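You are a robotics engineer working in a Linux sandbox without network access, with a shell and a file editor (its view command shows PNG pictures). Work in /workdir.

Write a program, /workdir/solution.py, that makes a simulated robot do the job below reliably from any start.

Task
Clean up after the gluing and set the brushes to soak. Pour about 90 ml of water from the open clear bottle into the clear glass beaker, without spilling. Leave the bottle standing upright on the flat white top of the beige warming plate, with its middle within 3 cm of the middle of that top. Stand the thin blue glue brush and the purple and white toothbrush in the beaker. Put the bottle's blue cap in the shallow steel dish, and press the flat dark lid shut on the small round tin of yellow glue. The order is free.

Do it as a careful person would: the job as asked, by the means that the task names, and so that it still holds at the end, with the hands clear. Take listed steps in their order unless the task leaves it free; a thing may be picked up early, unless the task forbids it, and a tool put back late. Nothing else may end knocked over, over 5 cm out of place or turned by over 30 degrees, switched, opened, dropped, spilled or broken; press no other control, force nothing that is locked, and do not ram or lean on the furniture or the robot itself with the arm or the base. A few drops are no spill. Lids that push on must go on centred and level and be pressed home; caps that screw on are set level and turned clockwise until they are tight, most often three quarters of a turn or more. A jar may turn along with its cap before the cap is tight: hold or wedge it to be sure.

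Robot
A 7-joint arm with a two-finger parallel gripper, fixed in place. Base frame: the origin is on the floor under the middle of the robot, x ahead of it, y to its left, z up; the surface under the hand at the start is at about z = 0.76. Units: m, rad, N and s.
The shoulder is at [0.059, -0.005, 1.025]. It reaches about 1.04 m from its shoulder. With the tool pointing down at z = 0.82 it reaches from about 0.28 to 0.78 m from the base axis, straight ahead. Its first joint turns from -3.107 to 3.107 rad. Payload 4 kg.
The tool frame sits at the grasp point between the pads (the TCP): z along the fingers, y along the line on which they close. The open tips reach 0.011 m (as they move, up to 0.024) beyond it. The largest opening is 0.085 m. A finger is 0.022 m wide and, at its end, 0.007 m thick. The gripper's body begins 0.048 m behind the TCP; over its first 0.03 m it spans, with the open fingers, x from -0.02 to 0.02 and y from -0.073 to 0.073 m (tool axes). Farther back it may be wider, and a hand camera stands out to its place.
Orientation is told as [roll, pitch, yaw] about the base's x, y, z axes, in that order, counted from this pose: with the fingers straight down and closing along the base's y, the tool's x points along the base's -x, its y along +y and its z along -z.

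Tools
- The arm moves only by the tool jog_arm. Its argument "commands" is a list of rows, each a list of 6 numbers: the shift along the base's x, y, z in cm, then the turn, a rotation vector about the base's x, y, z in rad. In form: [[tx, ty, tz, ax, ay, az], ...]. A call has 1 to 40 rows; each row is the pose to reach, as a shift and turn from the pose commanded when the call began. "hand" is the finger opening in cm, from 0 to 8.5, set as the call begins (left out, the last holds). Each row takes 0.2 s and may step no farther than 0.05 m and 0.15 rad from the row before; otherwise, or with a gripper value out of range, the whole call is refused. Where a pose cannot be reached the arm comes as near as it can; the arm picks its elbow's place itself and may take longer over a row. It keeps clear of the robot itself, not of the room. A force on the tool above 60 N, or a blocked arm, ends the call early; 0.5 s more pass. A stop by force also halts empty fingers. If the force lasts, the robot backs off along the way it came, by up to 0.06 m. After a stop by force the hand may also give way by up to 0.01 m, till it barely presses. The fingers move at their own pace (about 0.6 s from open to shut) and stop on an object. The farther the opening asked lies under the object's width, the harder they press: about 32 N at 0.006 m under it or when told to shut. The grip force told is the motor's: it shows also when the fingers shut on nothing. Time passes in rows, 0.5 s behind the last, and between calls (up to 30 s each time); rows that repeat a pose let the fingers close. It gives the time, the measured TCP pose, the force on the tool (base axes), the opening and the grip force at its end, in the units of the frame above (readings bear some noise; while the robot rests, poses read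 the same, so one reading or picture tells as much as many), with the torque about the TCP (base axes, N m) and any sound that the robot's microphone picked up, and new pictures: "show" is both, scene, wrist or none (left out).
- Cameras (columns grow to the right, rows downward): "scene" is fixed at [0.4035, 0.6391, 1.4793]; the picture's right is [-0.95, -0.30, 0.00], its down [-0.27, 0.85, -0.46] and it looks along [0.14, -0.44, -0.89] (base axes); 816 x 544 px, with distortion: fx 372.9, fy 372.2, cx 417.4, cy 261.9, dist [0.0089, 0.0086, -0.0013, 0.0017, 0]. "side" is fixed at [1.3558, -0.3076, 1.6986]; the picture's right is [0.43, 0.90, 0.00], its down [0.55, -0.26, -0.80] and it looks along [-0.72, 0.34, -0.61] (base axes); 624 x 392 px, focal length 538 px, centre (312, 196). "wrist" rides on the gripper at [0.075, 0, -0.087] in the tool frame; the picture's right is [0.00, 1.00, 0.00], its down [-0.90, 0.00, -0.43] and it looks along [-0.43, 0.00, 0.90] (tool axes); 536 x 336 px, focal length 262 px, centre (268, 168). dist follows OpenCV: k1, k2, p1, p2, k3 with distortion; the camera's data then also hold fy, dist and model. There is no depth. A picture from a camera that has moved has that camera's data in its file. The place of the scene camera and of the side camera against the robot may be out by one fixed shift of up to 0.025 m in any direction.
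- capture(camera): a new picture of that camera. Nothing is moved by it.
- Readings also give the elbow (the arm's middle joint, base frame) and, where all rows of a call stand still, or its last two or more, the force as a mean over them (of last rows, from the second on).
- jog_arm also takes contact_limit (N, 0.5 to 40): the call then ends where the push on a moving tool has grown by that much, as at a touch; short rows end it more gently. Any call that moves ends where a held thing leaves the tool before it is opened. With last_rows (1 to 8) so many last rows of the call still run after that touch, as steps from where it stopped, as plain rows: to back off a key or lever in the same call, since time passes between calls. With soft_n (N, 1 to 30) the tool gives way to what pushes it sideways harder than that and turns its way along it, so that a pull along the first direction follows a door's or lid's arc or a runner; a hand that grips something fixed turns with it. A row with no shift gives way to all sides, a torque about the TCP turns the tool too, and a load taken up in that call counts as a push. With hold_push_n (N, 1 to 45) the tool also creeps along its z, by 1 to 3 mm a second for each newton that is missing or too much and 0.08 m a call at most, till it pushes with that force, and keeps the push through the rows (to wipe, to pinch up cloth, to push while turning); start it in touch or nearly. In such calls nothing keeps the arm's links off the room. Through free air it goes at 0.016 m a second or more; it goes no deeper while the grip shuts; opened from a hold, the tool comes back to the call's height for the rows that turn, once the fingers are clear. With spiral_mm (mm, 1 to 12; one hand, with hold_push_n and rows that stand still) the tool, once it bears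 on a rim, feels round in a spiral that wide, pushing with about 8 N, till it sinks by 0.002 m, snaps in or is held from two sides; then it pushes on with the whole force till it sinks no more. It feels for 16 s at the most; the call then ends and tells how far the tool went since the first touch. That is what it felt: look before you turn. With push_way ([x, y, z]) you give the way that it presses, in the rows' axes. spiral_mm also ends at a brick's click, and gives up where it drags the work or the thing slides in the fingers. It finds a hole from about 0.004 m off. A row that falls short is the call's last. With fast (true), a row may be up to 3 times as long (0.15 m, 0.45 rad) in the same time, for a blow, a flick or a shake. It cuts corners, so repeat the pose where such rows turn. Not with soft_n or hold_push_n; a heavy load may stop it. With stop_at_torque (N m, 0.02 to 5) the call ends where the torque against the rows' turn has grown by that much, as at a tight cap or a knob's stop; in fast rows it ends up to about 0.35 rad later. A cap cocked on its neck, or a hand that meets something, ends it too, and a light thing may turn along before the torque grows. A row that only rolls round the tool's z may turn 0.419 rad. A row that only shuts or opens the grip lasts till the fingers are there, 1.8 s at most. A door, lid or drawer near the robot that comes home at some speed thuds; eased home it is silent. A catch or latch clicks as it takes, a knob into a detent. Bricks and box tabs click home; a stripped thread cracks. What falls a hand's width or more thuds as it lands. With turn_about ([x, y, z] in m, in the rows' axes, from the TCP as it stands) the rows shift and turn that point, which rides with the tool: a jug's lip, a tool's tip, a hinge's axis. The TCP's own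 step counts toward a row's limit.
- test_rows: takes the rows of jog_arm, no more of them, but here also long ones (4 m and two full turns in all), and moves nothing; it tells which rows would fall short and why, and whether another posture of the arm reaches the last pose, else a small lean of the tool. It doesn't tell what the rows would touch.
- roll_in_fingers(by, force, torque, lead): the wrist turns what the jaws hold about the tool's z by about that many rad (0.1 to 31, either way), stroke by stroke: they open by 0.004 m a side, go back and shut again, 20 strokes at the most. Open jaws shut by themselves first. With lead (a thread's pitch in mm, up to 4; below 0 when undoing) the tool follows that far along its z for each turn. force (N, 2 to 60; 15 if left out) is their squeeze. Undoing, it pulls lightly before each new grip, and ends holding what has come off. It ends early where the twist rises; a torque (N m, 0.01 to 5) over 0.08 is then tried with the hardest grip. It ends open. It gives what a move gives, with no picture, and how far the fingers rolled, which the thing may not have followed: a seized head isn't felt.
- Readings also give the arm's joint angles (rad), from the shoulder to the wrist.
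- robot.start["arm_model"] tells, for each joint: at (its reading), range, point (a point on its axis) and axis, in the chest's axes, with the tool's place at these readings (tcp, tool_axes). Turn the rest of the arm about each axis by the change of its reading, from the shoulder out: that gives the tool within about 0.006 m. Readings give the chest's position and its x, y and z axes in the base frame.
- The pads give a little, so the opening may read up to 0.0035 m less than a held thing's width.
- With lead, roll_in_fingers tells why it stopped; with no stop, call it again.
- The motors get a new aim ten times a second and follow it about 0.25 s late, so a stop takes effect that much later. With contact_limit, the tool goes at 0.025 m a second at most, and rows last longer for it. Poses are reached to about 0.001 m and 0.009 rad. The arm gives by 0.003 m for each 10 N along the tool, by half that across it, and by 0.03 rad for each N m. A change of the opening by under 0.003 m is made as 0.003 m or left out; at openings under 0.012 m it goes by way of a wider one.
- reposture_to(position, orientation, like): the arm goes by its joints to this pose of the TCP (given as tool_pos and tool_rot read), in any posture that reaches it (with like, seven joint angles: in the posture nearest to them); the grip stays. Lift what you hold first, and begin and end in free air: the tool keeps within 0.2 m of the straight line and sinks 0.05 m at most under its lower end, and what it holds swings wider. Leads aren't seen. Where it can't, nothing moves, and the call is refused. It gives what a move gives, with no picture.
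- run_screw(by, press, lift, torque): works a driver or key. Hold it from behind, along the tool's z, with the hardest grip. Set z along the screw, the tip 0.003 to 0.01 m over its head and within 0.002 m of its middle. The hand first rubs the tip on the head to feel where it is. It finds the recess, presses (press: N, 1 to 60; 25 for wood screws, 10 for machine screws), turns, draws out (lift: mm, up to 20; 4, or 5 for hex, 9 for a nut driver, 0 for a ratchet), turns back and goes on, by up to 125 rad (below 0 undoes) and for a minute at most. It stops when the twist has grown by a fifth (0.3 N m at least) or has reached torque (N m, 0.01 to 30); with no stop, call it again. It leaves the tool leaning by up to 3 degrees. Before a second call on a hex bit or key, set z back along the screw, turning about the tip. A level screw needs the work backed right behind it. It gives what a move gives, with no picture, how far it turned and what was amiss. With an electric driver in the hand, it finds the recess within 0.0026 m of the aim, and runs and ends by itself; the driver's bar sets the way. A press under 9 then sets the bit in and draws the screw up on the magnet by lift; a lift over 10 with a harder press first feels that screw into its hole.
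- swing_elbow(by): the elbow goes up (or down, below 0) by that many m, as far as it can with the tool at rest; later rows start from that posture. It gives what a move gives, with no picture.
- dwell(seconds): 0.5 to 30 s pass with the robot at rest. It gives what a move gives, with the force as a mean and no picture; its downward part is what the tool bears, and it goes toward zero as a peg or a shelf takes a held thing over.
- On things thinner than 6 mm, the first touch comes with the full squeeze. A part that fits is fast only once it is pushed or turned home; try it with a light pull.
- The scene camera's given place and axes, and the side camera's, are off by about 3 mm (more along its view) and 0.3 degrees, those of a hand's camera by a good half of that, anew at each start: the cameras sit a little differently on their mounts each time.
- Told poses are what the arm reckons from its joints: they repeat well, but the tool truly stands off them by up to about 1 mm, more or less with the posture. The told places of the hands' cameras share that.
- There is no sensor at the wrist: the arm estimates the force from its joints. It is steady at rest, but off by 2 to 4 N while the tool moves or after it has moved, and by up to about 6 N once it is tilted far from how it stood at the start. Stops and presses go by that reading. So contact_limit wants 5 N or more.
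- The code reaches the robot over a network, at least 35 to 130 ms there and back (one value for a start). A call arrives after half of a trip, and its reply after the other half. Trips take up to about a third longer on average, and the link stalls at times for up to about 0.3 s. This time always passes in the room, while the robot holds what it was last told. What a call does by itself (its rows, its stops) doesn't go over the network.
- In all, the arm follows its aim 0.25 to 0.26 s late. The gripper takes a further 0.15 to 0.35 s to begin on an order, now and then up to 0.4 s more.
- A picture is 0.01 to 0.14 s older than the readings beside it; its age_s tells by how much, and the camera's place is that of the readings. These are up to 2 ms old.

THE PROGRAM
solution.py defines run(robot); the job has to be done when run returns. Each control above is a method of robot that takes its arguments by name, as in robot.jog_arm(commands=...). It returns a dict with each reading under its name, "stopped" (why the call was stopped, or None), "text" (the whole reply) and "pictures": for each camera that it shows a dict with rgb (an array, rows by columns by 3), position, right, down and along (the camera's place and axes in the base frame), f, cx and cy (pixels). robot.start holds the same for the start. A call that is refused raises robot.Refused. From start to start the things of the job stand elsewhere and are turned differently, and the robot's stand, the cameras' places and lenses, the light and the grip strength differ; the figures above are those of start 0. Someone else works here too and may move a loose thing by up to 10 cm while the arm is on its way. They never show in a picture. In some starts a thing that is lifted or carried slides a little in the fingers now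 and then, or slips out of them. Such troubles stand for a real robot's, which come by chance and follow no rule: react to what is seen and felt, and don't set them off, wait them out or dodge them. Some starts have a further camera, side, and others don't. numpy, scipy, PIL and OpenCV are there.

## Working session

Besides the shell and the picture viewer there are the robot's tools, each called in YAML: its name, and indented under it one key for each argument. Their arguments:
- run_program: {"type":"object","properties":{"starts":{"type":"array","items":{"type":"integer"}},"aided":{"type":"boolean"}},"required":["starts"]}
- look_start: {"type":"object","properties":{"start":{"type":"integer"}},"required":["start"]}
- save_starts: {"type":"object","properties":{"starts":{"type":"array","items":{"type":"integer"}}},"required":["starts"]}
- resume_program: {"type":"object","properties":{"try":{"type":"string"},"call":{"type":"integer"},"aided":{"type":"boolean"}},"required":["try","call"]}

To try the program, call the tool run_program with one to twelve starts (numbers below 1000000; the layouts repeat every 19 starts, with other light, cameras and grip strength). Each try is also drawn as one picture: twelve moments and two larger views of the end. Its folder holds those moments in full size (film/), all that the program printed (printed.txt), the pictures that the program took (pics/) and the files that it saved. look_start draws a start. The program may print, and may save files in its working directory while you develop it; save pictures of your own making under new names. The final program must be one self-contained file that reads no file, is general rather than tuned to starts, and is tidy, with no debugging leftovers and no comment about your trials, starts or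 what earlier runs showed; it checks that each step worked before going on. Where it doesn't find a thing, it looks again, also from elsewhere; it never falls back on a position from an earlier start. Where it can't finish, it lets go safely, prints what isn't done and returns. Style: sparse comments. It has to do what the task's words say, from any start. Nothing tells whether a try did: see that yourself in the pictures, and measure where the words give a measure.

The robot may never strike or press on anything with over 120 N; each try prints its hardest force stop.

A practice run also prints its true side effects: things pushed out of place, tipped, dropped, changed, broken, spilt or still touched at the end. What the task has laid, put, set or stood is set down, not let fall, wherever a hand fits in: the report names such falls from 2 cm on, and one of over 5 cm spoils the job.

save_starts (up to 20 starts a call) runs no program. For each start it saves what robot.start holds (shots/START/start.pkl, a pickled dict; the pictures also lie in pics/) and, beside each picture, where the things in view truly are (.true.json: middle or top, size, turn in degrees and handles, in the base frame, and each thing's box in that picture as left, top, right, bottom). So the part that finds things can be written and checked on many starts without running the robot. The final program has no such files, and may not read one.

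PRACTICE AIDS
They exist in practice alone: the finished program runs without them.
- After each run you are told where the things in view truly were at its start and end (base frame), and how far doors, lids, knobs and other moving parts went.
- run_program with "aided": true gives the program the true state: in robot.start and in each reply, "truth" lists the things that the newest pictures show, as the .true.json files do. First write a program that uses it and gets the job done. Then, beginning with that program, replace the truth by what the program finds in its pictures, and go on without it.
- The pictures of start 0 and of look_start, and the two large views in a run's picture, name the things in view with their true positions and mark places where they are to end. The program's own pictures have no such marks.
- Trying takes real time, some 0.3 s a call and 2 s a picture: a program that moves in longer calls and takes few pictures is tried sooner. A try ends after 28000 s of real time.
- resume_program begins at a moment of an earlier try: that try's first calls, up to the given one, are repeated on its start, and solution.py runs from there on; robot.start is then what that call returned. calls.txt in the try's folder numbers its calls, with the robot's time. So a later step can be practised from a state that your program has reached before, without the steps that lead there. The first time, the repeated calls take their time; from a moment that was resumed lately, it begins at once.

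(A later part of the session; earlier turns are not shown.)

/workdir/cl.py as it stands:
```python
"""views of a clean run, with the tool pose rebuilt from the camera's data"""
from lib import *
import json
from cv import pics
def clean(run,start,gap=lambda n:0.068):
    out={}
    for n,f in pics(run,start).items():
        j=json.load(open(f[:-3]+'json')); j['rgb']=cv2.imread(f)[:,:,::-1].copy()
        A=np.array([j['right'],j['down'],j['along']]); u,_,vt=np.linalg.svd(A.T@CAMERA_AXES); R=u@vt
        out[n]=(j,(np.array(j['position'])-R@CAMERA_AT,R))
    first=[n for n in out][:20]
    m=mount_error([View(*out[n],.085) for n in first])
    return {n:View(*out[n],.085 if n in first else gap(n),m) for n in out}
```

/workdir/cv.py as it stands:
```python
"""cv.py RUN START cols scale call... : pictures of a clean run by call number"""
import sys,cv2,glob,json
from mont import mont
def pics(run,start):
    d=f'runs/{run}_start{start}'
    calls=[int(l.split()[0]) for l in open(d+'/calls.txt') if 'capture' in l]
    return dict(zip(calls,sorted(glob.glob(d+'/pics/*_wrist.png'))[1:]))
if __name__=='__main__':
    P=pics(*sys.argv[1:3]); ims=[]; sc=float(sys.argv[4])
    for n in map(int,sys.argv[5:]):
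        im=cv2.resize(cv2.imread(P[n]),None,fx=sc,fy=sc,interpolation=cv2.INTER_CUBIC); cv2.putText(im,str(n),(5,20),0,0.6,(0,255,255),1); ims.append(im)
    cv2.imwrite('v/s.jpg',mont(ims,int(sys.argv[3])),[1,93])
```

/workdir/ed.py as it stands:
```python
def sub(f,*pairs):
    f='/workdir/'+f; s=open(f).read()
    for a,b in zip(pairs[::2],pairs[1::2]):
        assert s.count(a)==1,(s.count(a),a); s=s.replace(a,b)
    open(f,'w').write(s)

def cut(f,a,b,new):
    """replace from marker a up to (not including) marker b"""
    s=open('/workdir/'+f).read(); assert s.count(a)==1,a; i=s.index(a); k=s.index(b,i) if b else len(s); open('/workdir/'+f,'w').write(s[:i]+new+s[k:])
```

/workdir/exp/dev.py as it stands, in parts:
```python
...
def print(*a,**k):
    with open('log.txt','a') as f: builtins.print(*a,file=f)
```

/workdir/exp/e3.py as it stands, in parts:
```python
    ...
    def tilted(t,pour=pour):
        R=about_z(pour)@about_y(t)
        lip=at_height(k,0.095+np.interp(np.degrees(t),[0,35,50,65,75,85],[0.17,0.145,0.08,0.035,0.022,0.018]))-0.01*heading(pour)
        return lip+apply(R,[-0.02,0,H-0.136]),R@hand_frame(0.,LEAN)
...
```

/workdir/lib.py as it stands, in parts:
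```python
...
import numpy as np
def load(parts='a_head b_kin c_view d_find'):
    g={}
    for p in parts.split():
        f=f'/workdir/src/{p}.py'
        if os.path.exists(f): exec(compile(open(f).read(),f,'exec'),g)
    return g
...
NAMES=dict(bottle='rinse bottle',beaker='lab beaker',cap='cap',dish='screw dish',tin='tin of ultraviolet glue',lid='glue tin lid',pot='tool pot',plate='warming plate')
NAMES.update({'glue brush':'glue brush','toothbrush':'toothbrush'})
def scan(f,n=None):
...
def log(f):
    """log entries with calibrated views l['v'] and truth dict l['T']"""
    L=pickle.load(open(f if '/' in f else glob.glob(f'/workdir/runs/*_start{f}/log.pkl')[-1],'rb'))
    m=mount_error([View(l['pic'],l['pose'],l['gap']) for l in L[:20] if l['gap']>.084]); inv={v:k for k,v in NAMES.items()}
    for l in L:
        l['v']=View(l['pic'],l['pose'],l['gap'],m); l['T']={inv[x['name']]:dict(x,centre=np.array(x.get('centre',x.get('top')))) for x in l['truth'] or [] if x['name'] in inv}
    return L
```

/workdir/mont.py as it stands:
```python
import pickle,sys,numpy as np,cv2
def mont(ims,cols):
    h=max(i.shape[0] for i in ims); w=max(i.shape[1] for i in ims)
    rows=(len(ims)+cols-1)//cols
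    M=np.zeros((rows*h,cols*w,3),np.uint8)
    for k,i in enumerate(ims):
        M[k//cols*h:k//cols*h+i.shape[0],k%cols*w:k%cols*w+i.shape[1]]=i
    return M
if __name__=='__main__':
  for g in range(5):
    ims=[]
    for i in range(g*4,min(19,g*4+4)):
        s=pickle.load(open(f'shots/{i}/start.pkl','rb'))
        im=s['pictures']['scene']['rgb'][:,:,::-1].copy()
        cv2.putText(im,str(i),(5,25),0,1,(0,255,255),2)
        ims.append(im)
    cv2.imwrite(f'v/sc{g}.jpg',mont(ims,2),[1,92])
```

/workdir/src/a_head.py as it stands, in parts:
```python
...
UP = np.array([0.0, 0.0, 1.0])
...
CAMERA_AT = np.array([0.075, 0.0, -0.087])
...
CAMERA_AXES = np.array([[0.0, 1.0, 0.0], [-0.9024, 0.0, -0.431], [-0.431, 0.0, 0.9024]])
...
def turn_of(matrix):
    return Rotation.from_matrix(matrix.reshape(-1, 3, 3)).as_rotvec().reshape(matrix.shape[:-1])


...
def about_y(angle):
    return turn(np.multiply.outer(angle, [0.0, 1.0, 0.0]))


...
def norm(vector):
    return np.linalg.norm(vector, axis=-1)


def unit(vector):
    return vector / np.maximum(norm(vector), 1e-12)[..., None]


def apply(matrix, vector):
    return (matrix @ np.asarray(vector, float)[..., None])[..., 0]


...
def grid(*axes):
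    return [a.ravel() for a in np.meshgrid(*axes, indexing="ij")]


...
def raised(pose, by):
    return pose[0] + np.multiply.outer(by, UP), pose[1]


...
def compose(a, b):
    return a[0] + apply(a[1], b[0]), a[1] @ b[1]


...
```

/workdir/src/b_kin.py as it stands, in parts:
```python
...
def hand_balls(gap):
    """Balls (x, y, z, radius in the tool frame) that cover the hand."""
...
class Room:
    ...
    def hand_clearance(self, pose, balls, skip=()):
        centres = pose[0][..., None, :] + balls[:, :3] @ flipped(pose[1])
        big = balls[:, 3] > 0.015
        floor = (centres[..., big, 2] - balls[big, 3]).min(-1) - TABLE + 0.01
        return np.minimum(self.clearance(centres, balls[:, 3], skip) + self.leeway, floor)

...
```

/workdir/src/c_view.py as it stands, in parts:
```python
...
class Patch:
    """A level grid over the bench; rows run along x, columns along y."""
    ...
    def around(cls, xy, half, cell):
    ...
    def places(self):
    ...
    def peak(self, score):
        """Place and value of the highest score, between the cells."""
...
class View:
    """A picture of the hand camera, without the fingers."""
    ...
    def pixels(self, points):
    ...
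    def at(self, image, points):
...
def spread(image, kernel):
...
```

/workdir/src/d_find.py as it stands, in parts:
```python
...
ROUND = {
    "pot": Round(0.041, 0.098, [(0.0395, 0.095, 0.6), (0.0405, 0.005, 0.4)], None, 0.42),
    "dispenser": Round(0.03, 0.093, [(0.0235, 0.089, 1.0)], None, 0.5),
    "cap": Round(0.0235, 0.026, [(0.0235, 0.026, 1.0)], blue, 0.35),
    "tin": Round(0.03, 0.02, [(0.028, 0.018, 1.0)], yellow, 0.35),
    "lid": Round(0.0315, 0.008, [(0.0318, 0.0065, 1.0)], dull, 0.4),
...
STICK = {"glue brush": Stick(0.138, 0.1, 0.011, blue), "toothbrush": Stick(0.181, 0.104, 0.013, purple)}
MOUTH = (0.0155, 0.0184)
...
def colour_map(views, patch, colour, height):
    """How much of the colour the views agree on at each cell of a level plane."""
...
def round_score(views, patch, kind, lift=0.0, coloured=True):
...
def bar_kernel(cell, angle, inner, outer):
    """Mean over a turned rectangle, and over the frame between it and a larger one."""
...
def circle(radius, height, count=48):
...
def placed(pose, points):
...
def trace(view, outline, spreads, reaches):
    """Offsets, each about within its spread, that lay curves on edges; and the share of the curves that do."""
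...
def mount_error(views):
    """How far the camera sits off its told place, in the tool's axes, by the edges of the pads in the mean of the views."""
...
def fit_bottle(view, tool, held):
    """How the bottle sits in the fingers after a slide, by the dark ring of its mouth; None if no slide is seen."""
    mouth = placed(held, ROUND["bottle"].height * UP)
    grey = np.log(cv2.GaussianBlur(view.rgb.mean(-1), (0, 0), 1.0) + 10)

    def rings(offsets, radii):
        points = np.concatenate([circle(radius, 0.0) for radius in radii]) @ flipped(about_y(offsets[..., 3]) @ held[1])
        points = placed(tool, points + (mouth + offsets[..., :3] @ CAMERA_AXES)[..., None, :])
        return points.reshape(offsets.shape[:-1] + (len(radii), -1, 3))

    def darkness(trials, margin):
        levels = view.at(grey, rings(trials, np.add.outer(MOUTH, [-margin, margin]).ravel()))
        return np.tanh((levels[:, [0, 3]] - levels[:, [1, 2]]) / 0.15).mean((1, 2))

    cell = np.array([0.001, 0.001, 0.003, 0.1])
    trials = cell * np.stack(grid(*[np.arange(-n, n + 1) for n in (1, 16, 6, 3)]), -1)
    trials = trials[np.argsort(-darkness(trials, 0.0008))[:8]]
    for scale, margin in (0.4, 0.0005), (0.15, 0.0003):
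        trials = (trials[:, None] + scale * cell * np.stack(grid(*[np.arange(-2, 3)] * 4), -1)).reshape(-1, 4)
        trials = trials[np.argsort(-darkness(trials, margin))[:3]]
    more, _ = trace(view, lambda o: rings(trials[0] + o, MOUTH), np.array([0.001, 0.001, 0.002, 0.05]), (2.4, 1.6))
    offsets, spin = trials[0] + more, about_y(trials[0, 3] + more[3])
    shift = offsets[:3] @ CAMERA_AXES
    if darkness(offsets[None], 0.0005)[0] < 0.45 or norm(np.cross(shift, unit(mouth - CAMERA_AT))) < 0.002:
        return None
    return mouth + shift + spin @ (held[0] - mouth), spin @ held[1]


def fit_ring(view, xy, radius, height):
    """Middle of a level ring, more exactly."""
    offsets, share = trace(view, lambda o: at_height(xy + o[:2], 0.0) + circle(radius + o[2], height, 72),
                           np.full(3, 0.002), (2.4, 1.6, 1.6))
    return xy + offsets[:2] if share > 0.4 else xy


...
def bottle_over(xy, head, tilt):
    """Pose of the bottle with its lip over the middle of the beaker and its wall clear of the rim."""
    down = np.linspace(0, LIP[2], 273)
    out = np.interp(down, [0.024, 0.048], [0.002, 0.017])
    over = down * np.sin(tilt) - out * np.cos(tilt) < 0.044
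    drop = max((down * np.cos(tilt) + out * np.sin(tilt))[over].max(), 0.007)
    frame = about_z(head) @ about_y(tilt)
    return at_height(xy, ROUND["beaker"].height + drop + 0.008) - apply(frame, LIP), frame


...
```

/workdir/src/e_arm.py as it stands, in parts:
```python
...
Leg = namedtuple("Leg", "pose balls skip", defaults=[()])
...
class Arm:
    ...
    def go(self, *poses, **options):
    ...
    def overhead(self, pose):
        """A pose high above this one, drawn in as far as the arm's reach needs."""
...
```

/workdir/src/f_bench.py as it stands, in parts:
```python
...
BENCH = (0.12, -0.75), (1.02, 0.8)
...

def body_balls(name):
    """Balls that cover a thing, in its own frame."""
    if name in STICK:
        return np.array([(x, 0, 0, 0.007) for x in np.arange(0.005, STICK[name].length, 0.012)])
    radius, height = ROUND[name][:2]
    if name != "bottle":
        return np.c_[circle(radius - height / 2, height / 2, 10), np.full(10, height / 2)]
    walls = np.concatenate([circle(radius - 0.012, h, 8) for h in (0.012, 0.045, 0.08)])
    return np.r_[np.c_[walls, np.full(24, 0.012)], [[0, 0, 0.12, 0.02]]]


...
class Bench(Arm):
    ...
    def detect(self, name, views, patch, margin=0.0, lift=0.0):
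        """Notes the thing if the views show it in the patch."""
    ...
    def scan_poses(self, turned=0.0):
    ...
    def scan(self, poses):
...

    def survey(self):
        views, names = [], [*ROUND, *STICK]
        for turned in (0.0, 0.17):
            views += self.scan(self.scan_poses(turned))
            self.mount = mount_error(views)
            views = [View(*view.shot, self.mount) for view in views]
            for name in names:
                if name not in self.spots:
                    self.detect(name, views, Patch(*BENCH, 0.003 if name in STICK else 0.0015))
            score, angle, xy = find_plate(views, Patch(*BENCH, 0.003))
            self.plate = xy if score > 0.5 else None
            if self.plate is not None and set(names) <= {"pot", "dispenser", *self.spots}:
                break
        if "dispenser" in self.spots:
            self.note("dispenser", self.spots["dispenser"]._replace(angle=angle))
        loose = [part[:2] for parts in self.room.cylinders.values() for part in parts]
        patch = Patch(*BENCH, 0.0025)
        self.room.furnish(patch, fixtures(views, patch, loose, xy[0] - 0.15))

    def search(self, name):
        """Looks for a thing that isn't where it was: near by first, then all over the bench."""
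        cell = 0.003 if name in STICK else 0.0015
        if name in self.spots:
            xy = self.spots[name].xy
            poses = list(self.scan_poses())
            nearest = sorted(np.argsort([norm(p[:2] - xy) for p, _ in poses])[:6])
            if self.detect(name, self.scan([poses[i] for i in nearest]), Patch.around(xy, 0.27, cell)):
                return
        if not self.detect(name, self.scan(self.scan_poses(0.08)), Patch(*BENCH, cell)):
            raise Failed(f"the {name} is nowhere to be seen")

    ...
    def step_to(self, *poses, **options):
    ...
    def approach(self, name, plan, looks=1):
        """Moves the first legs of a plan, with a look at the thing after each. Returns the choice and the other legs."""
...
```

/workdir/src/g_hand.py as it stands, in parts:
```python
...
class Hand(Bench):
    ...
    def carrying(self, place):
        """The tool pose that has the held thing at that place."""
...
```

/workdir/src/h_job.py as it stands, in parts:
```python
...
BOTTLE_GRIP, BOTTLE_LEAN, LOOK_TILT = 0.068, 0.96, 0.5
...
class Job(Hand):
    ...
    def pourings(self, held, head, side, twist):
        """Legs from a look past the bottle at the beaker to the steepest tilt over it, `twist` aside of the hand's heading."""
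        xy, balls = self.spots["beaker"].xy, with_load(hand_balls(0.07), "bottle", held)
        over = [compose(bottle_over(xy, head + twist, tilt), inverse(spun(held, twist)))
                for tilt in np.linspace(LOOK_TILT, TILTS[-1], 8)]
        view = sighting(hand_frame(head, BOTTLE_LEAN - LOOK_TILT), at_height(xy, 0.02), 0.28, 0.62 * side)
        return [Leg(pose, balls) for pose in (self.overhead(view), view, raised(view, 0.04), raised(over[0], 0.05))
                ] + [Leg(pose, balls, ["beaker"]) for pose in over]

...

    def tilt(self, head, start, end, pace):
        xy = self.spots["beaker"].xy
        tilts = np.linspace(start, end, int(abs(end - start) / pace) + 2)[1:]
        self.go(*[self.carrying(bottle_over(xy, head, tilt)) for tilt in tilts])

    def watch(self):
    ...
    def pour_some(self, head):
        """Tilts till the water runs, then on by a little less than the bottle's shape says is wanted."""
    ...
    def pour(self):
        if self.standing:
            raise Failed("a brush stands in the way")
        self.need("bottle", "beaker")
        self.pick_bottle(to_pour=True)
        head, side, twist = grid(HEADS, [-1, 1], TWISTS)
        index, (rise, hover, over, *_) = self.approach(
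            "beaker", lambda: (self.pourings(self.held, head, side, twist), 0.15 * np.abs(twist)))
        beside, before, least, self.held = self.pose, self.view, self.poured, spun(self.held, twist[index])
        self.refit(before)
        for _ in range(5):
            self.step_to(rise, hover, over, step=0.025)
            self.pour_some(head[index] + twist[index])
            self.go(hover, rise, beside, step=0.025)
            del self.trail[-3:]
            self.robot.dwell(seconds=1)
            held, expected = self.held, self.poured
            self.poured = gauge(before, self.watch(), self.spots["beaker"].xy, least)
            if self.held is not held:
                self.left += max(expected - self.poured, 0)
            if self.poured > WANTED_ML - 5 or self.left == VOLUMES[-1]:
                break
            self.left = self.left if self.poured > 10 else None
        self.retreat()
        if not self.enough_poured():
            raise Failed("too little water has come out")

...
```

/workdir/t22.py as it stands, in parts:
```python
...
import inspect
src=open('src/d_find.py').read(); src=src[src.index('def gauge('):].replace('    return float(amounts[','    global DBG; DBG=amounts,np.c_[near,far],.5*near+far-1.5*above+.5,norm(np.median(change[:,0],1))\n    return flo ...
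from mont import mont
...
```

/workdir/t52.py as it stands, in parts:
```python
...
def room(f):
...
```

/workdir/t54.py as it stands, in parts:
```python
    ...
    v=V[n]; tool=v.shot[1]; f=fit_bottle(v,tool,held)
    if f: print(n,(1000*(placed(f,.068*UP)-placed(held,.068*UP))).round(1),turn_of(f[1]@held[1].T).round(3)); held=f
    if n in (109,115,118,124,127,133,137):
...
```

View /workdir/v/s.jpg

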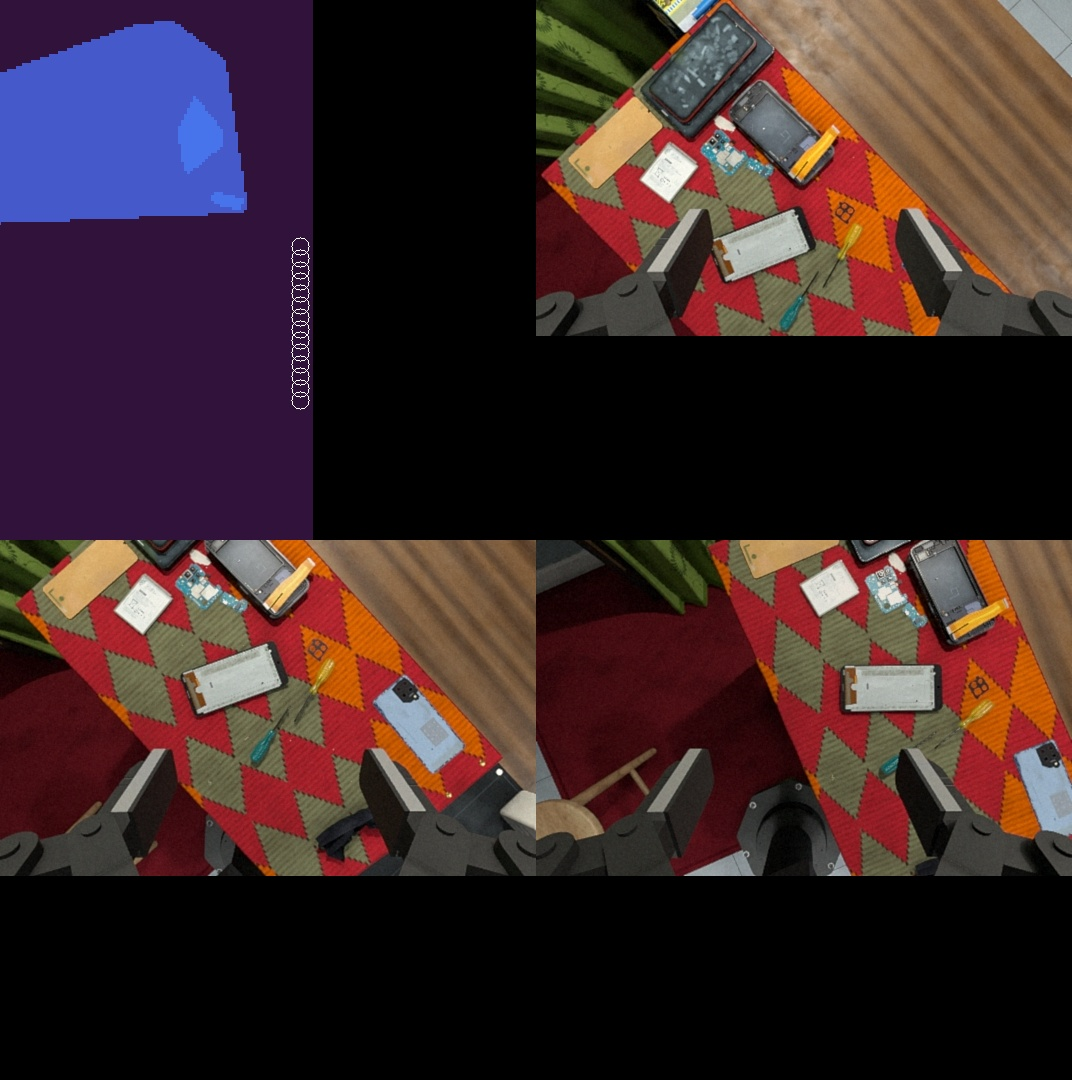

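```bash
cd /workdir && rm rooms/60009.pkl && cat > scans.py <<'E'
"""all surveys on disk -> scans/START.pkl (shots of the first round)"""
from cl import *
os.makedirs('scans',exist_ok=True)
for d in sorted(glob.glob('runs/01[4678]_start*')+glob.glob('runs/0[2-9]?_start*')):
    run,s=d[5:].split('_start')
    if os.path.exists(f'scans/{s}.pkl'): continue
    if os.path.exists(d+'/log.pkl'): S=[(l['pic'],l['pose'],l['gap']) for l in pickle.load(open(d+'/log.pkl','rb')) if l['tag']=='scan/survey'][:20]
    else: S=[v.shot for v in list(clean(run,s).values())[:20]]
    if len(S)>15: pickle.dump((S,mount_error([View(*x) for x in S])),open(f'scans/{s}.pkl','wb'))
E
python3 scans.py; ls scans | wc -l
cat > t56.py <<'E'
"""true score against the best false one, for each thing in each survey"""
from lib import *
import json
def layout(n):
    T={}
    for f in glob.glob(f'shots/{n}/pics/*.true.json'):
        d=json.load(open(f))
        for x in (d if isinstance(d,list) else d.get('things',d)): T[x['name']]=x
    pl=np.array(T['warming plate'].get('centre',T['warming plate'].get('top'))[:2]); S={'pot':pl+[.058,.318],'dispenser':pl+[.063,.51],'lid':pl+[-.047,.32],'plate':pl}
    S.update({k:np.array(T[v]['centre'][:2]) for k,v in NAMES.items() if v in T and k!='plate'})
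    return S
def views(s):
    S,m=pickle.load(open(f'scans/{s}.pkl','rb')); return [View(*x,m) for x in S]
ALL=sorted(int(f[6:-4]) for f in glob.glob('scans/*.pkl'))
if __name__=='__main__':
  cv2.setNumThreads(1)
  for s in ALL[int(sys.argv[1])::2]:
    V=views(s); T=layout(s%19); out={}
    for k in sys.argv[2].split(','):
        if k not in T: continue
        if k in STICK:
            P=Patch(*BENCH,.003); kind=STICK[k]; share=colour_map(V,P,kind.colour,.008)
            inner=np.array([kind.handle,kind.width])/2; a=cv2.morphologyEx(share,cv2.MORPH_CLOSE,cv2.getStructuringElement(cv2.MORPH_ELLIPSE,(3,3)))
            sc=np.max([spread(a,c)-spread(share,f) for c,f in (bar_kernel(P.cell,t,inner,inner+[.01,.006]) for t in np.arange(0,np.pi,.09))],0); r=.11
        else: P=Patch(*BENCH,.0015); sc=round_score(V,P,ROUND[k]); r=.03
        near=norm(P.places()-T[k])<r; xy,f=P.peak(sc*~near); out[k]=(round(float((sc*near).max()),2),round(f,2),(xy-T['plate']).round(2).tolist())
    print(s,s%19,out,flush=True)
E
export OMP_NUM_THREADS=1; (python3 t56.py 0 "glue brush,toothbrush" > o1.txt & python3 t56.py 1 "glue brush,toothbrush" > o2.txt; wait); cat o1.txt o2.txt | sort -k2,2n | sed "s/'glue brush'/g/; s/'toothbrush'/t/"
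```

```text
42Traceback (most recent call last):
  File "/workdir/t56.py", line 22, in <module>
    P=Patch(*BENCH,.003); kind=STICK[k]; share=colour_map(V,P,kind.colour,.008)
             ^^^^^
NameError: name 'BENCH' is not defined
Traceback (most recent call last):
  File "/workdir/t56.py", line 22, in <module>
    P=Patch(*BENCH,.003); kind=STICK[k]; share=colour_map(V,P,kind.colour,.008)
             ^^^^^
NameError: name 'BENCH' is not defined
```

```bash
cd /workdir && sed -i "s/def load(parts='a_head b_kin c_view d_find')/def load(parts='a_head b_kin c_view d_find e_arm f_bench')/" lib.py; export OMP_NUM_THREADS=1; (python3 t56.py 0 "glue brush,toothbrush" > o1.txt & python3 t56.py 1 "glue brush,toothbrush" > o2.txt; wait); cat o1.txt o2.txt | sort -k2,2n | sed "s/'glue brush'/g/; s/'toothbrush'/t/"
```

```text
114 0 {g: (0.65, 0.19, [-0.07, 0.55]), t: (0.66, 0.16, [-0.32, 0.62])}
50008 0 {g: (0.66, 0.19, [-0.06, 0.55]), t: (0.64, 0.13, [-0.32, 0.63])}
60002 0 {g: (0.65, 0.2, [-0.07, 0.55]), t: (0.66, 0.14, [-0.32, 0.62])}
115 1 {g: (0.57, 0.28, [0.06, 0.7]), t: (0.61, 0.12, [-0.32, 0.57])}
134 1 {g: (0.67, 0.06, [-0.06, -0.21]), t: (0.56, 0.11, [-0.32, 0.58])}
50009 1 {g: (0.6, 0.09, [-0.06, -0.21]), t: (0.49, 0.11, [-0.32, 0.57])}
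60003 1 {g: (0.61, 0.15, [0.06, 0.71]), t: (0.58, 0.13, [-0.32, 0.57])}
116 2 {g: (0.55, 0.2, [-0.06, 0.55]), t: (0.51, 0.1, [-0.12, 0.61])}
50010 2 {g: (0.56, 0.2, [-0.06, 0.57]), t: (0.57, 0.1, [-0.12, 0.61])}
60004 2 {g: (0.52, 0.2, [-0.07, 0.55]), t: (0.55, 0.11, [-0.12, 0.61])}
117 3 {g: (0.65, 0.13, [0.01, 0.76]), t: (0.56, 0.09, [-0.32, 0.57])}
50011 3 {g: (0.64, 0.15, [0.01, 0.76]), t: (0.54, 0.09, [-0.32, 0.57])}
60005 3 {g: (0.63, 0.13, [-0.13, 0.69]), t: (0.62, 0.1, [-0.32, 0.57])}
118 4 {g: (0.75, 0.2, [-0.07, 0.54]), t: (0.49, 0.08, [-0.31, 0.55])}
60006 4 {g: (0.74, 0.2, [-0.09, 0.56]), t: (0.5, 0.09, [-0.31, 0.55])}
119 5 {g: (0.72, 0.16, [0.01, 0.75]), t: (0.6, 0.11, [-0.14, 0.65])}
138 5 {g: (0.63, 0.07, [0.01, 0.75]), t: (0.51, 0.09, [-0.14, 0.65])}
60007 5 {g: (0.66, 0.17, [0.07, 0.71]), t: (0.53, 0.1, [-0.14, 0.65])}
120 6 {g: (0.73, 0.2, [-0.06, 0.57]), t: (0.61, 0.11, [-0.32, 0.54])}
60008 6 {g: (0.68, 0.2, [-0.07, 0.57]), t: (0.55, 0.09, [-0.32, 0.55])}
121 7 {g: (0.6, 0.56, [0.15, 1.32]), t: (0.53, 0.09, [-0.32, 0.55])}
60009 7 {g: (0.57, 0.62, [0.15, 1.32]), t: (0.59, 0.11, [-0.32, 0.55])}
60010 8 {g: (0.58, 0.2, [-0.08, 0.57]), t: (0.51, 0.11, [-0.32, 0.59])}
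123 9 {g: (0.71, 0.21, [-0.08, 0.55]), t: (0.47, 0.07, [-0.32, 0.56])}
60011 9 {g: (0.66, 0.21, [-0.08, 0.55]), t: (0.61, 0.1, [-0.32, 0.57])}
50000 11 {g: (0.66, 0.19, [-0.07, 0.54]), t: (0.62, 0.12, [-0.1, 0.59])}
126 12 {g: (0.58, 0.2, [-0.06, 0.56]), t: (0.53, 0.11, [-0.32, 0.58])}
50001 12 {g: (0.66, 0.2, [-0.06, 0.55]), t: (0.54, 0.11, [-0.32, 0.58])}
127 13 {g: (0.58, 0.2, [-0.06, 0.56]), t: (0.57, 0.1, [-0.31, 0.62])}
50002 13 {g: (0.63, 0.2, [-0.07, 0.55]), t: (0.59, 0.13, [-0.31, 0.62])}
128 14 {g: (0.6, 0.2, [-0.08, 0.54]), t: (0.64, 0.11, [-0.32, 0.57])}
50003 14 {g: (0.55, 0.2, [-0.08, 0.54]), t: (0.51, 0.09, [-0.32, 0.59])}
129 15 {g: (0.67, 0.19, [-0.06, 0.57]), t: (0.59, 0.08, [-0.32, 0.58])}
50004 15 {g: (0.63, 0.2, [-0.07, 0.56]), t: (0.54, 0.1, [-0.32, 0.58])}
130 16 {g: (0.76, 0.2, [-0.08, 0.57]), t: (0.56, 0.1, [-0.32, 0.58])}
50005 16 {g: (0.74, 0.2, [-0.08, 0.57]), t: (0.58, 0.11, [-0.32, 0.57])}
131 17 {g: (0.61, 0.21, [0.01, 0.75]), t: (0.48, 0.07, [-0.32, 0.57])}
50006 17 {g: (0.66, 0.19, [-0.05, 0.56]), t: (0.58, 0.11, [-0.32, 0.58])}
60000 17 {g: (0.58, 0.2, [-0.08, 0.54]), t: (0.45, 0.08, [-0.32, 0.58])}
132 18 {g: (0.71, 0.2, [-0.07, 0.55]), t: (0.52, 0.09, [-0.32, 0.58])}
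50007 18 {g: (0.74, 0.2, [-0.06, 0.55]), t: (0.53, 0.1, [-0.32, 0.58])}
60001 18 {g: (0.73, 0.2, [-0.07, 0.54]), t: (0.49, 0.09, [-0.32, 0.58])}
```

```bash
cd /workdir && export OMP_NUM_THREADS=1; time (python3 t56.py 0 "pot,dispenser,cap,tin,lid,dish,bottle,beaker" > o1.txt & python3 t56.py 1 "pot,dispenser,cap,tin,lid,dish,bottle,beaker" > o2.txt; wait); python3 - <<'E'
from lib import *
R={}
for l in open('o1.txt').readlines()+open('o2.txt').readlines():
    s,n,d=l.split(' ',2)
    for k,v in eval(d).items(): R.setdefault(k,[]).append((v[0],v[1],v[2],int(s),int(n)))
for k,v in R.items():
    print(k,ROUND[k].least,'true min',sorted((x[0],x[3]) for x in v)[:3],'worst margin',sorted(v,key=lambda x:x[0]-x[1])[:3])
E
```

```text
pot 0.42 true min [(0.71, 60000), (0.73, 132), (0.73, 50009)] worst margin [(0.74, 0.33, [-0.25, 0.13], 121, 7), (0.76, 0.33, [-0.18, 0.13], 118, 4), (0.75, 0.32, [-0.15, 0.33], 123, 9)]
dispenser 0.5 true min [(0.64, 50009), (0.66, 130), (0.66, 138)] worst margin [(0.66, 0.43, [0.3, -0.15], 60008, 6), (0.66, 0.4, [0.3, -0.15], 130, 16), (0.67, 0.4, [0.3, -0.15], 50005, 16)]
cap 0.35 true min [(0.78, 120), (0.8, 60008), (0.84, 119)] worst margin [(0.8, 0.13, [0.03, 0.74], 60008, 6), (0.86, 0.18, [0.03, 0.74], 131, 17), (0.84, 0.16, [0.05, 0.73], 60007, 5)]
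tin 0.35 true min [(0.81, 119), (0.82, 60007), (0.83, 138)] worst margin [(0.88, 0.35, [0.08, 1.08], 128, 14), (0.89, 0.36, [0.08, 1.1], 60009, 7), (0.89, 0.35, [0.08, 1.1], 121, 7)]
lid 0.4 true min [(0.77, 115), (0.79, 134), (0.79, 50009)] worst margin [(0.77, 0.44, [-0.26, 0.34], 115, 1), (0.86, 0.49, [-0.17, 0.13], 118, 4), (0.85, 0.48, [-0.25, 0.45], 60010, 8)]
dish 0.35 true min [(0.55, 50009), (0.58, 138), (0.59, 115)] worst margin [(0.58, 0.49, [0.06, 0.32], 138, 5), (0.61, 0.51, [0.06, 0.32], 50000, 11), (0.61, 0.5, [0.06, 0.32], 60008, 6)]
bottle 0.3 true min [(0.33, 132), (0.4, 123), (0.4, 50005)] worst margin [(0.33, 0.28, [-0.27, -0.24], 132, 18), (0.4, 0.28, [-0.27, -0.24], 50005, 16), (0.4, 0.27, [-0.27, 0.23], 123, 9)]
beaker 0.22 true min [(0.35, 123), (0.39, 50000), (0.39, 50004)] worst margin [(0.42, 0.48, [-0.19, 0.29], 116, 2), (0.35, 0.41, [0.05, 0.32], 123, 9), (0.49, 0.52, [-0.25, 0.13], 121, 7)]
real	4m42.008s
user	9m17.272s
sys	0m1.032s
```

```bash
cd /workdir && cp -r src bak/src_018 && python3 - <<'E'
from ed import *
sub('src/d_find.py','''    over = down * np.sin(tilt) - out * np.cos(tilt) < 0.044
''','''    spare = np.interp(tilt, [0.6, 1.3], [0.022, 0.0])
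    over = down * np.sin(tilt) - out * np.cos(tilt) < 0.044 + spare
''','''ROUND["beaker"].height + drop + 0.008)''','''ROUND["beaker"].height + drop + 0.008 + spare)''',
'''    cell = np.array([0.001, 0.001, 0.003, 0.1])
    trials = cell * np.stack(grid(*[np.arange(-n, n + 1) for n in (1, 16, 6, 3)]), -1)
    trials = trials[np.argsort(-darkness(trials, 0.0008))[:8]]
''','''    along, across, aside, angle = grid(np.arange(-10, 4) * 0.003, np.arange(-3, 4) * 0.004, [-0.001, 0, 0.001], np.arange(-40, 26) * 0.018)
    axes = np.array([held[1][:, 2], np.cross([0, 1, 0], held[1][:, 2]), [0, 1, 0]])
    shifts = apply(about_y(angle), mouth) - mouth + np.c_[along, across, aside] @ axes
    trials, cell = np.c_[shifts @ CAMERA_AXES.T, angle], np.array([0.001, 0.001, 0.003, 0.1])
    trials = trials[np.argsort(3 * norm(shifts) - darkness(trials, 0.0008))[:8]]
''')
sub('src/h_job.py','''        return [Leg(pose, balls) for pose in (self.overhead(view), view, raised(view, 0.04), raised(over[0], 0.05))
                ] + [Leg(pose, balls, ["beaker"]) for pose in over]''','''        return [Leg(pose, balls) for pose in (self.overhead(view), view, raised(view, 0.04), over[0])
                ] + [Leg(pose, balls, ["beaker"]) for pose in over[1:]]''',
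'''    def tilt(self, head, start, end, pace):
        xy = self.spots["beaker"].xy
        tilts = np.linspace(start, end, int(abs(end - start) / pace) + 2)[1:]
        self.go(*[self.carrying(bottle_over(xy, head, tilt)) for tilt in tilts])
''','''    def tilted(self, head, tilt):
        """The tool pose for the bottle as it is held now, raised where the hand would come near the rim."""
        pose = self.carrying(bottle_over(self.spots["beaker"].xy, head, tilt))
        return raised(pose, np.clip(0.007 - self.room.hand_clearance(pose, hand_balls(self.gap)), 0, 0.03))

    def tilt(self, head, start, end, pace):
        self.go(*[self.tilted(head, tilt) for tilt in np.linspace(start, end, int(abs(end - start) / pace) + 2)[1:]])
''','''        index, (rise, hover, over, *_) = self.approach(
            "beaker", lambda: (self.pourings(self.held, head, side, twist), 0.15 * np.abs(twist)))
''','''        index, (rise, *_) = self.approach("beaker", lambda: (self.pourings(self.held, head, side, twist), 0.15 * np.abs(twist)))
''','''            self.step_to(rise, hover, over, step=0.025)
            self.pour_some(head[index] + twist[index])
            self.go(hover, rise, beside, step=0.025)
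            del self.trail[-3:]
''','''            self.step_to(rise, self.tilted(head[index] + twist[index], LOOK_TILT), step=0.025)
            self.pour_some(head[index] + twist[index])
            self.go(rise, beside, step=0.025)
            del self.trail[-2:]
''')
sub('src/f_bench.py','''            for name in names:
                if name not in self.spots:
                    self.detect(name, views, Patch(*BENCH, 0.003 if name in STICK else 0.0015))
''','''            for name in names:
                if name not in self.spots:
                    self.seek(name, views)
''','''        cell = 0.003 if name in STICK else 0.0015
        if name in self.spots:''','''        if name in self.spots:''','''Patch.around(xy, 0.27, cell)):''','''Patch.around(xy, 0.27, cell_for(name))):''',
'''        if not self.detect(name, self.scan(self.scan_poses(0.08)), Patch(*BENCH, cell)):''','''        if not self.seek(name, self.scan(self.scan_poses(0.08))):''',
'''    def survey(self):''','''    def seek(self, name, views):
        """Notes the thing wherever it is on the bench. A stick is first sought near the other things: pens look alike."""
        areas, known = [BENCH], [spot.xy for spot in self.spots.values()]
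        if name in STICK and known:
            areas.insert(0, np.clip([np.min(known, 0) - 0.3, np.max(known, 0) + 0.3], *BENCH))
        return any(self.detect(name, views, Patch(*area, cell_for(name))) for area in areas)

    def survey(self):''',
'''def body_balls(name):''','''def cell_for(name):
    return 0.003 if name in STICK else 0.0015


def body_balls(name):''')
E
cat > t57.py <<'E'
"""replay the in-hand bottle fit over logged runs; compare with the truth"""
from lib import *
cv2.setNumThreads(1)
for f in sorted(glob.glob('runs/01[4679]_start*/log.pkl')+glob.glob('runs/0[2-9]?_start*/log.pkl'))[int(sys.argv[1])::2]:
    L=pickle.load(open(f,'rb')); s=f.split('start')[1].split('/')[0]
    if not os.path.exists(f'scans/{s}.pkl'): continue
    m=pickle.load(open(f'scans/{s}.pkl','rb'))[1]; held=None; out=[]; worst=0; n=0; t0=time.time()
    for i,l in enumerate(L):
        if l.get('load')!='bottle' or abs(l['gap']-.068)>.005:
            if l['cam']=='wrist': held=None
            continue
        held=held or l['held']; v=View(l['pic'],l['pose'],l['gap'],m); new=fit_bottle(v,l['pose'],held); n+=1
        t=[x for x in l['truth'] if x['name']=='rinse bottle']; old=held; held=new or held; c=compose(l['pose'],held)
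        e=t and (1000*norm(placed(c,.068*UP)-t[0]['centre']), np.degrees(np.arccos(c[1][2,2]))-t[0].get('tilt',0))
        if new: out.append(f"{i}:{turn_of(new[1]@old[1].T)[1]:.2f}"+(f"(e{e[0]:.0f},{e[1]:.0f}d)" if t else ''))
        if t: worst=max(worst,e[0])
    print(f[5:-8],n,f'{(time.time()-t0)/max(n,1):.2f}s worst {worst:.0f}mm',*out,flush=True)
E
export OMP_NUM_THREADS=1; time (python3 t57.py 0 > o1.txt & python3 t57.py 1 > o2.txt; wait); sort o1.txt o2.txt; python3 t54.py | head -12
```

```text
014_start114 33 0.30s worst 2mm 23:0.07(e1,-0d)
014_start115 2 0.38s worst 2mm
014_start116 31 0.29s worst 3mm
014_start117 33 0.28s worst 2mm
014_start118 31 0.30s worst 2mm 22:0.03(e1,-0d) 24:0.07(e1,0d)
014_start119 31 0.29s worst 2mm 31:0.06(e1,-1d) 43:0.05(e2,-0d) 59:0.07(e1,0d)
014_start120 35 0.28s worst 1mm
014_start121 37 0.29s worst 2mm
016_start123 37 0.27s worst 3mm
016_start126 31 0.29s worst 1mm
016_start127 31 0.28s worst 1mm
016_start128 33 0.27s worst 1mm
016_start129 31 0.29s worst 2mm 51:0.02(e1,-0d)
016_start130 33 0.29s worst 2mm 26:0.01(e1,-0d)
016_start131 33 0.29s worst 2mm
016_start132 33 0.29s worst 1mm
016_start134 31 0.30s worst 2mm
016_start138 35 0.29s worst 3mm
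017_start50000 33 0.29s worst 2mm 54:0.06(e2,-1d)
017_start50001 33 0.29s worst 1mm
017_start50002 33 0.29s worst 2mm
017_start50003 35 0.29s worst 2mm 56:0.01(e1,-0d)
017_start50004 33 0.29s worst 2mm 54:0.06(e1,0d)
017_start50005 35 0.29s worst 31mm 22:-0.00(e0,1d) 56:0.53(e31,29d)
017_start50006 33 0.30s worst 3mm 52:0.03(e2,0d) 53:0.06(e1,0d) 54:0.05(e3,-1d)
017_start50007 0 0.00s worst 0mm
017_start50008 43 0.29s worst 1mm
017_start50009 33 0.29s worst 3mm
017_start50010 33 0.29s worst 2mm
017_start50011 29 0.29s worst 3mm
019_start60001 9 0.28s worst 1mm 0:-0.00(e1,0d) 2:-0.49(e0,-0d) 14:0.56(e1,1d)
54 [-1.5 -0.5  1.8] [0.    0.036 0.   ]
115 [-1.6  0.3  1.9] [0.    0.057 0.   ]
118 [0.4 0.1 1.8] [0.    0.057 0.   ]
124 [-0.9  0.   2.1] [0.    0.049 0.   ]
127 [2.3 0.1 1.8] [ 0.    -0.372  0.   ]
head 2.619734180343194 tilt 1.5516649257120014 hand head 2.6140739271600713
[-0.05402831 -0.00200957  0.05516595] [-5.05648441e-02 -6.11358267e-05  5.68527738e-02]/workdir/t57.py:14: RuntimeWarning: invalid value encountered in arccos
  e=t and (1000*norm(placed(c,.068*UP)-t[0]['centre']), np.degrees(np.arccos(c[1][2,2]))-t[0].get('tilt',0))

real	2m29.197s
user	3m51.348s
sys	0m38.381s
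```

```bash
cd /workdir && cat > t58.py <<'E'
from lib import *
from mont import mont
s=sys.argv[1]; L=log(s); ims=[]
for i in map(int,sys.argv[2:]):
    l=L[i]; v=l['v']; held=l['held']; new=fit_bottle(v,l['pose'],held); im=np.uint8(v.rgb[:,:,::-1]).copy()
    for h,col in (held,(0,255,0)),(new,(0,0,255)):
        if h:
            for r,z in (.0184,.136),(.035,.088):
                for p in v.pixels(placed(compose(l['pose'],h),circle(r,z))): cv2.circle(im,tuple(np.int32(p).tolist()),1,col,-1)
    print(i,l['tag'],new and ((1000*(placed(new,.136*UP)-placed(held,.136*UP))@CAMERA_AXES.T).round(1),turn_of(new[1]@held[1].T).round(2))); ims.append(im)
cv2.imwrite('v/s.jpg',mont(ims,3),[1,93])
E
python3 t58.py 50005 22 55 56
```

```text
22 pick_bottle/pour (array([-0.5, 11.6, 20.2]), array([ 0., -0.,  0.]))
55 watch/pour None
56 set_down/park_bottle/park_bottle (array([0.1, 3.6, 0.1]), array([ 0.  ,  0.55, -0.  ]))
```

View /workdir/v/s.jpg

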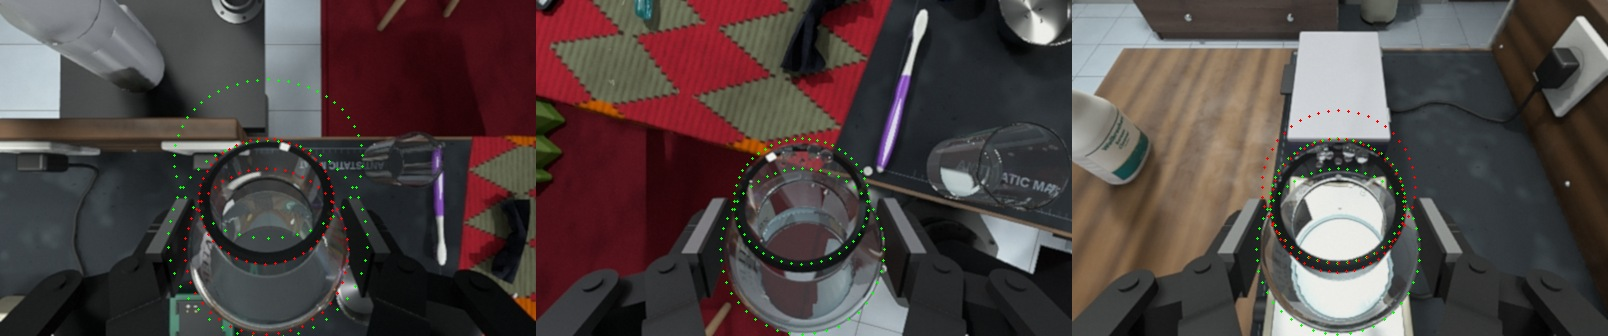

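```bash
cd /workdir && python3 - <<'E'
from ed import *
cut('src/d_find.py','    def darkness(trials, margin):','def fit_ring(','''    def merit(trials, margin):
        levels = view.at(grey, rings(trials, np.add.outer(MOUTH, [-margin, margin]).ravel()))
        darkness = np.tanh((levels[:, [0, 3]] - levels[:, [1, 2]]) / 0.15).mean((1, 2))
        at_pads = trials[:, :3] @ CAMERA_AXES + mouth - about_y(trials[:, 3]) @ mouth
        return darkness - 8 * norm(at_pads) - 0.15 * np.abs(trials[:, 3])

    along, across, aside, angle = grid(np.arange(-10, 4) * 0.003, np.arange(-3, 4) * 0.004, [-0.001, 0, 0.001],
                                       np.arange(-40, 26) * 0.018)
    axes = np.array([held[1][:, 2], np.cross([0, 1, 0], held[1][:, 2]), [0, 1, 0]])
    trials = np.c_[(about_y(angle) @ mouth - mouth + np.c_[along, across, aside] @ axes) @ CAMERA_AXES.T, angle]
    trials = trials[np.argsort(-merit(trials, 0.0008))[:8]]
    steps = np.array([0.001, 0.001, 0.003, 0.1]) * np.stack(grid(*[np.arange(-2, 3)] * 4), -1)
    for scale, margin in (0.4, 0.0005), (0.15, 0.0003):
        trials = (trials[:, None] + scale * steps).reshape(-1, 4)
        trials = trials[np.argsort(-merit(trials, margin))[:3]]
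    more, _ = trace(view, lambda o: rings(trials[0] + o, MOUTH), np.array([0.001, 0.001, 0.002, 0.05]), (2.4, 1.6))
    offsets = trials[0] + more
    shift, spin = offsets[:3] @ CAMERA_AXES, about_y(offsets[3])
    moved, still = merit(np.array([offsets, np.zeros(4)]), 0.0005)
    DBG.append((round(float(moved),2),round(float(still),2),round(1000*norm(np.cross(shift, unit(mouth - CAMERA_AT))),1),round(offsets[3],2)))
    if moved < max(0.3, still + 0.1) or norm(np.cross(shift, unit(mouth - CAMERA_AT))) < 0.002:
        return None
    return mouth + shift + spin @ (held[0] - mouth), spin @ held[1]


''')
s=open('t57.py').read()
s=s.replace("cv2.setNumThreads(1)","cv2.setNumThreads(1); DBG=G['DBG']=[]").replace("""if new: out.append(f"{i}:{turn_of(new[1]@old[1].T)[1]:.2f}"+""","""if new or DBG[-1][2]>1.2 or DBG[-1][0]<.45: out.append(f"{i}{'+' if new else '-'}{[float(x) for x in DBG[-1]]}"+""").replace("np.arccos(c[1][2,2])","np.arccos(min(c[1][2,2],1))")
open('t57.py','w').write(s)
E
export OMP_NUM_THREADS=1; time (python3 t57.py 0 > o1.txt & python3 t57.py 1 > o2.txt; wait); sort o1.txt o2.txt | cut -c5-420; sed -i "s/^V=clean/G['DBG']=DBG=[]\nV=clean/" t54.py; sed -i "s/    if f: print(n,/    if f: print(DBG[-1],n,/" t54.py; python3 t54.py | head -7
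```

```text
start114 33 0.31s worst 2mm 23+[0.74, -0.07, 4.5, 0.07](e1,-0d)
start115 2 0.45s worst 2mm
start116 31 0.30s worst 3mm 25-[0.92, 0.33, 1.3, 0.0](e2,-0d) 26-[0.92, 0.3, 1.4, 0.0](e2,-0d)
start117 33 0.29s worst 2mm 49-[0.44, 0.47, 0.6, -0.01](e1,0d)
start118 31 0.30s worst 2mm 22+[0.77, 0.03, 3.4, 0.03](e1,-0d) 24+[0.95, -0.04, 5.0, 0.07](e1,0d)
start119 31 0.30s worst 2mm 31+[0.88, -0.09, 4.0, 0.06](e1,-1d) 43+[0.91, 0.01, 2.5, 0.05](e2,-0d) 55-[0.44, 0.51, 0.5, -0.07](e2,0d) 59+[0.87, -0.05, 4.9, 0.07](e1,0d)
start120 35 0.29s worst 1mm
start121 37 0.29s worst 2mm
start123 37 0.30s worst 3mm 23-[0.93, 0.41, 1.4, -0.0](e3,-0d) 24-[0.68, -0.06, 1.6, -0.0](e2,0d) 25-[0.71, -0.13, 1.9, -0.0](e2,-0d) 26-[0.71, -0.1, 1.8, -0.0](e2,-0d) 27-[0.82, -0.09, 1.7, -0.0](e2,-1d) 28-[0.82, -0.08, 1.7, 0.0](e2,0d) 29-[0.82, -0.1, 1.8, 0.0](e2,-0d) 30-[0.82, -0.08, 1.7, 0.0](e2,-0d) 31-[0.83, -0.01, 1.5, -0.0](e2,0d) 32-[0.83, 0.01, 1.5, -0.0](e2,0d) 33-[0.82, 0.01, 1.6, -0.0](e2,-0d) 34-[
start126 31 0.30s worst 1mm 49-[0.32, 0.41, 0.3, -0.01](e0,1d)
start127 31 0.30s worst 1mm
start128 33 0.30s worst 1mm
start129 31 0.30s worst 2mm 49-[0.83, 0.03, 1.9, 0.01](e2,1d) 51+[0.83, 0.01, 2.1, 0.02](e1,-0d) 52-[0.91, 0.11, 1.6, 0.02](e2,-1d)
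start130 33 0.30s worst 2mm 22-[0.96, 0.1, 1.7, -0.0](e1,0d) 23-[0.86, -0.11, 1.6, -0.0](e2,0d) 24-[0.67, 0.04, 1.6, 0.0](e2,0d) 25-[0.67, 0.01, 2.0, 0.01](e2,0d) 26+[0.67, 0.01, 2.1, 0.01](e1,-0d)
start131 33 0.29s worst 2mm
start132 33 0.30s worst 1mm
start134 31 0.30s worst 2mm 24-[0.84, 0.22, 1.3, -0.0](e1,0d) 25-[0.91, 0.22, 1.3, -0.0](e1,-0d) 26-[0.91, 0.22, 1.3, -0.0](e1,-0d) 29-[0.83, 0.17, 1.4, -0.0](e1,-0d) 30-[0.83, 0.18, 1.3, -0.0](e1,-0d) 41-[0.87, 0.34, 1.3, -0.0](e2,-0d) 43-[0.87, 0.26, 1.3, -0.0](e1,-0d) 49-[0.75, 0.24, 1.4, -0.01](e1,-0d) 51-[0.72, 0.43, 1.5, 0.0](e1,-0d)
start138 35 0.30s worst 3mm 51-[0.42, 0.4, 0.3, 0.01](e1,1d) 52-[0.39, 0.36, 0.3, 0.0](e1,1d) 53-[0.44, 0.23, 0.0, -0.02](e1,1d) 54-[0.28, 0.31, 0.2, 0.01](e1,1d)
start50000 33 0.29s worst 2mm 54+[0.84, -0.05, 6.6, 0.06](e2,-1d)
start50001 33 0.28s worst 1mm
start50002 33 0.29s worst 2mm 23-[0.83, 0.44, 1.3, -0.01](e1,-1d) 29-[0.74, 0.23, 1.3, -0.0](e1,0d) 49-[0.72, 0.22, 1.3, -0.0](e1,0d) 52-[0.89, 0.33, 1.3, 0.0](e1,0d)
start50003 35 0.28s worst 2mm 53-[0.92, 0.17, 1.4, 0.01](e1,0d) 55-[0.93, 0.22, 1.4, 0.01](e2,1d) 56+[0.93, -0.08, 2.8, 0.01](e1,-0d)
start50004 33 0.29s worst 2mm 53-[0.85, 0.25, 1.9, 0.01](e2,0d) 54+[0.88, -0.09, 6.1, 0.06](e1,0d)
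start50005 35 0.29s worst 2mm 22+[0.68, -0.03, 12.9, -0.0](e0,1d) 53-[0.7, 0.04, 1.6, 0.03](e1,2d) 54-[0.98, 0.74, 1.4, 0.03](e1,2d) 55-[0.68, 0.03, 1.8, 0.03](e2,3d) 56-[0.73, 0.28, 1.9, 0.06](e2,-2d)
start50006 33 0.30s worst 3mm 52+[0.77, 0.21, 2.0, 0.03](e2,0d) 53+[0.71, 0.0, 5.4, 0.06](e1,1d) 54+[0.91, 0.0, 7.7, 0.05](e3,-1d)
start50007 0 0.00s worst 0mm
start50008 43 0.29s worst 1mm
start50009 33 0.30s worst 3mm
start50010 33 0.29s worst 2mm
start50011 29 0.30s worst 3mm
start60001 9 0.29s worst 1mm 0+[0.9, -0.06, 4.4, -0.01](e1,0d) 2+[0.5, -0.1, 34.4, -0.49](e0,-0d) 12-[0.44, 0.54, 0.4, -0.0](e1,0d) 14+[0.68, -0.05, 30.6, 0.56](e1,1d)
(0.93, -0.14, np.float64(2.8), np.float64(0.04)) 54 [-1.5 -0.5  1.8] [0.    0.036 0.   ]
(0.85, -0.09, np.float64(4.2), np.float64(0.06)) 115 [-1.7  0.3  1.8] [0.    0.056 0.   ]
(0.86, -0.03, np.float64(2.4), np.float64(0.06)) 118 [0.4 0.1 1.8] [0.    0.057 0.   ]
(0.87, 0.01, np.float64(2.9), np.float64(0.05)) 124 [-0.9  0.   2.2] [0.    0.051 0.   ]
(0.37, -0.0, np.float64(26.7), np.float64(-0.37)) 127 [2.3 0.1 1.9] [ 0.    -0.372  0.   ]
head 2.619734526048698 tilt 1.550791807009776 hand head 2.6140739271600713
[-0.05398028 -0.00200956  0.05523237] [-5.04843039e-02 -5.50904677e-05  5.69375188e-02]
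real	2m32.071s
user	3m56.295s
sys	0m38.355s
```

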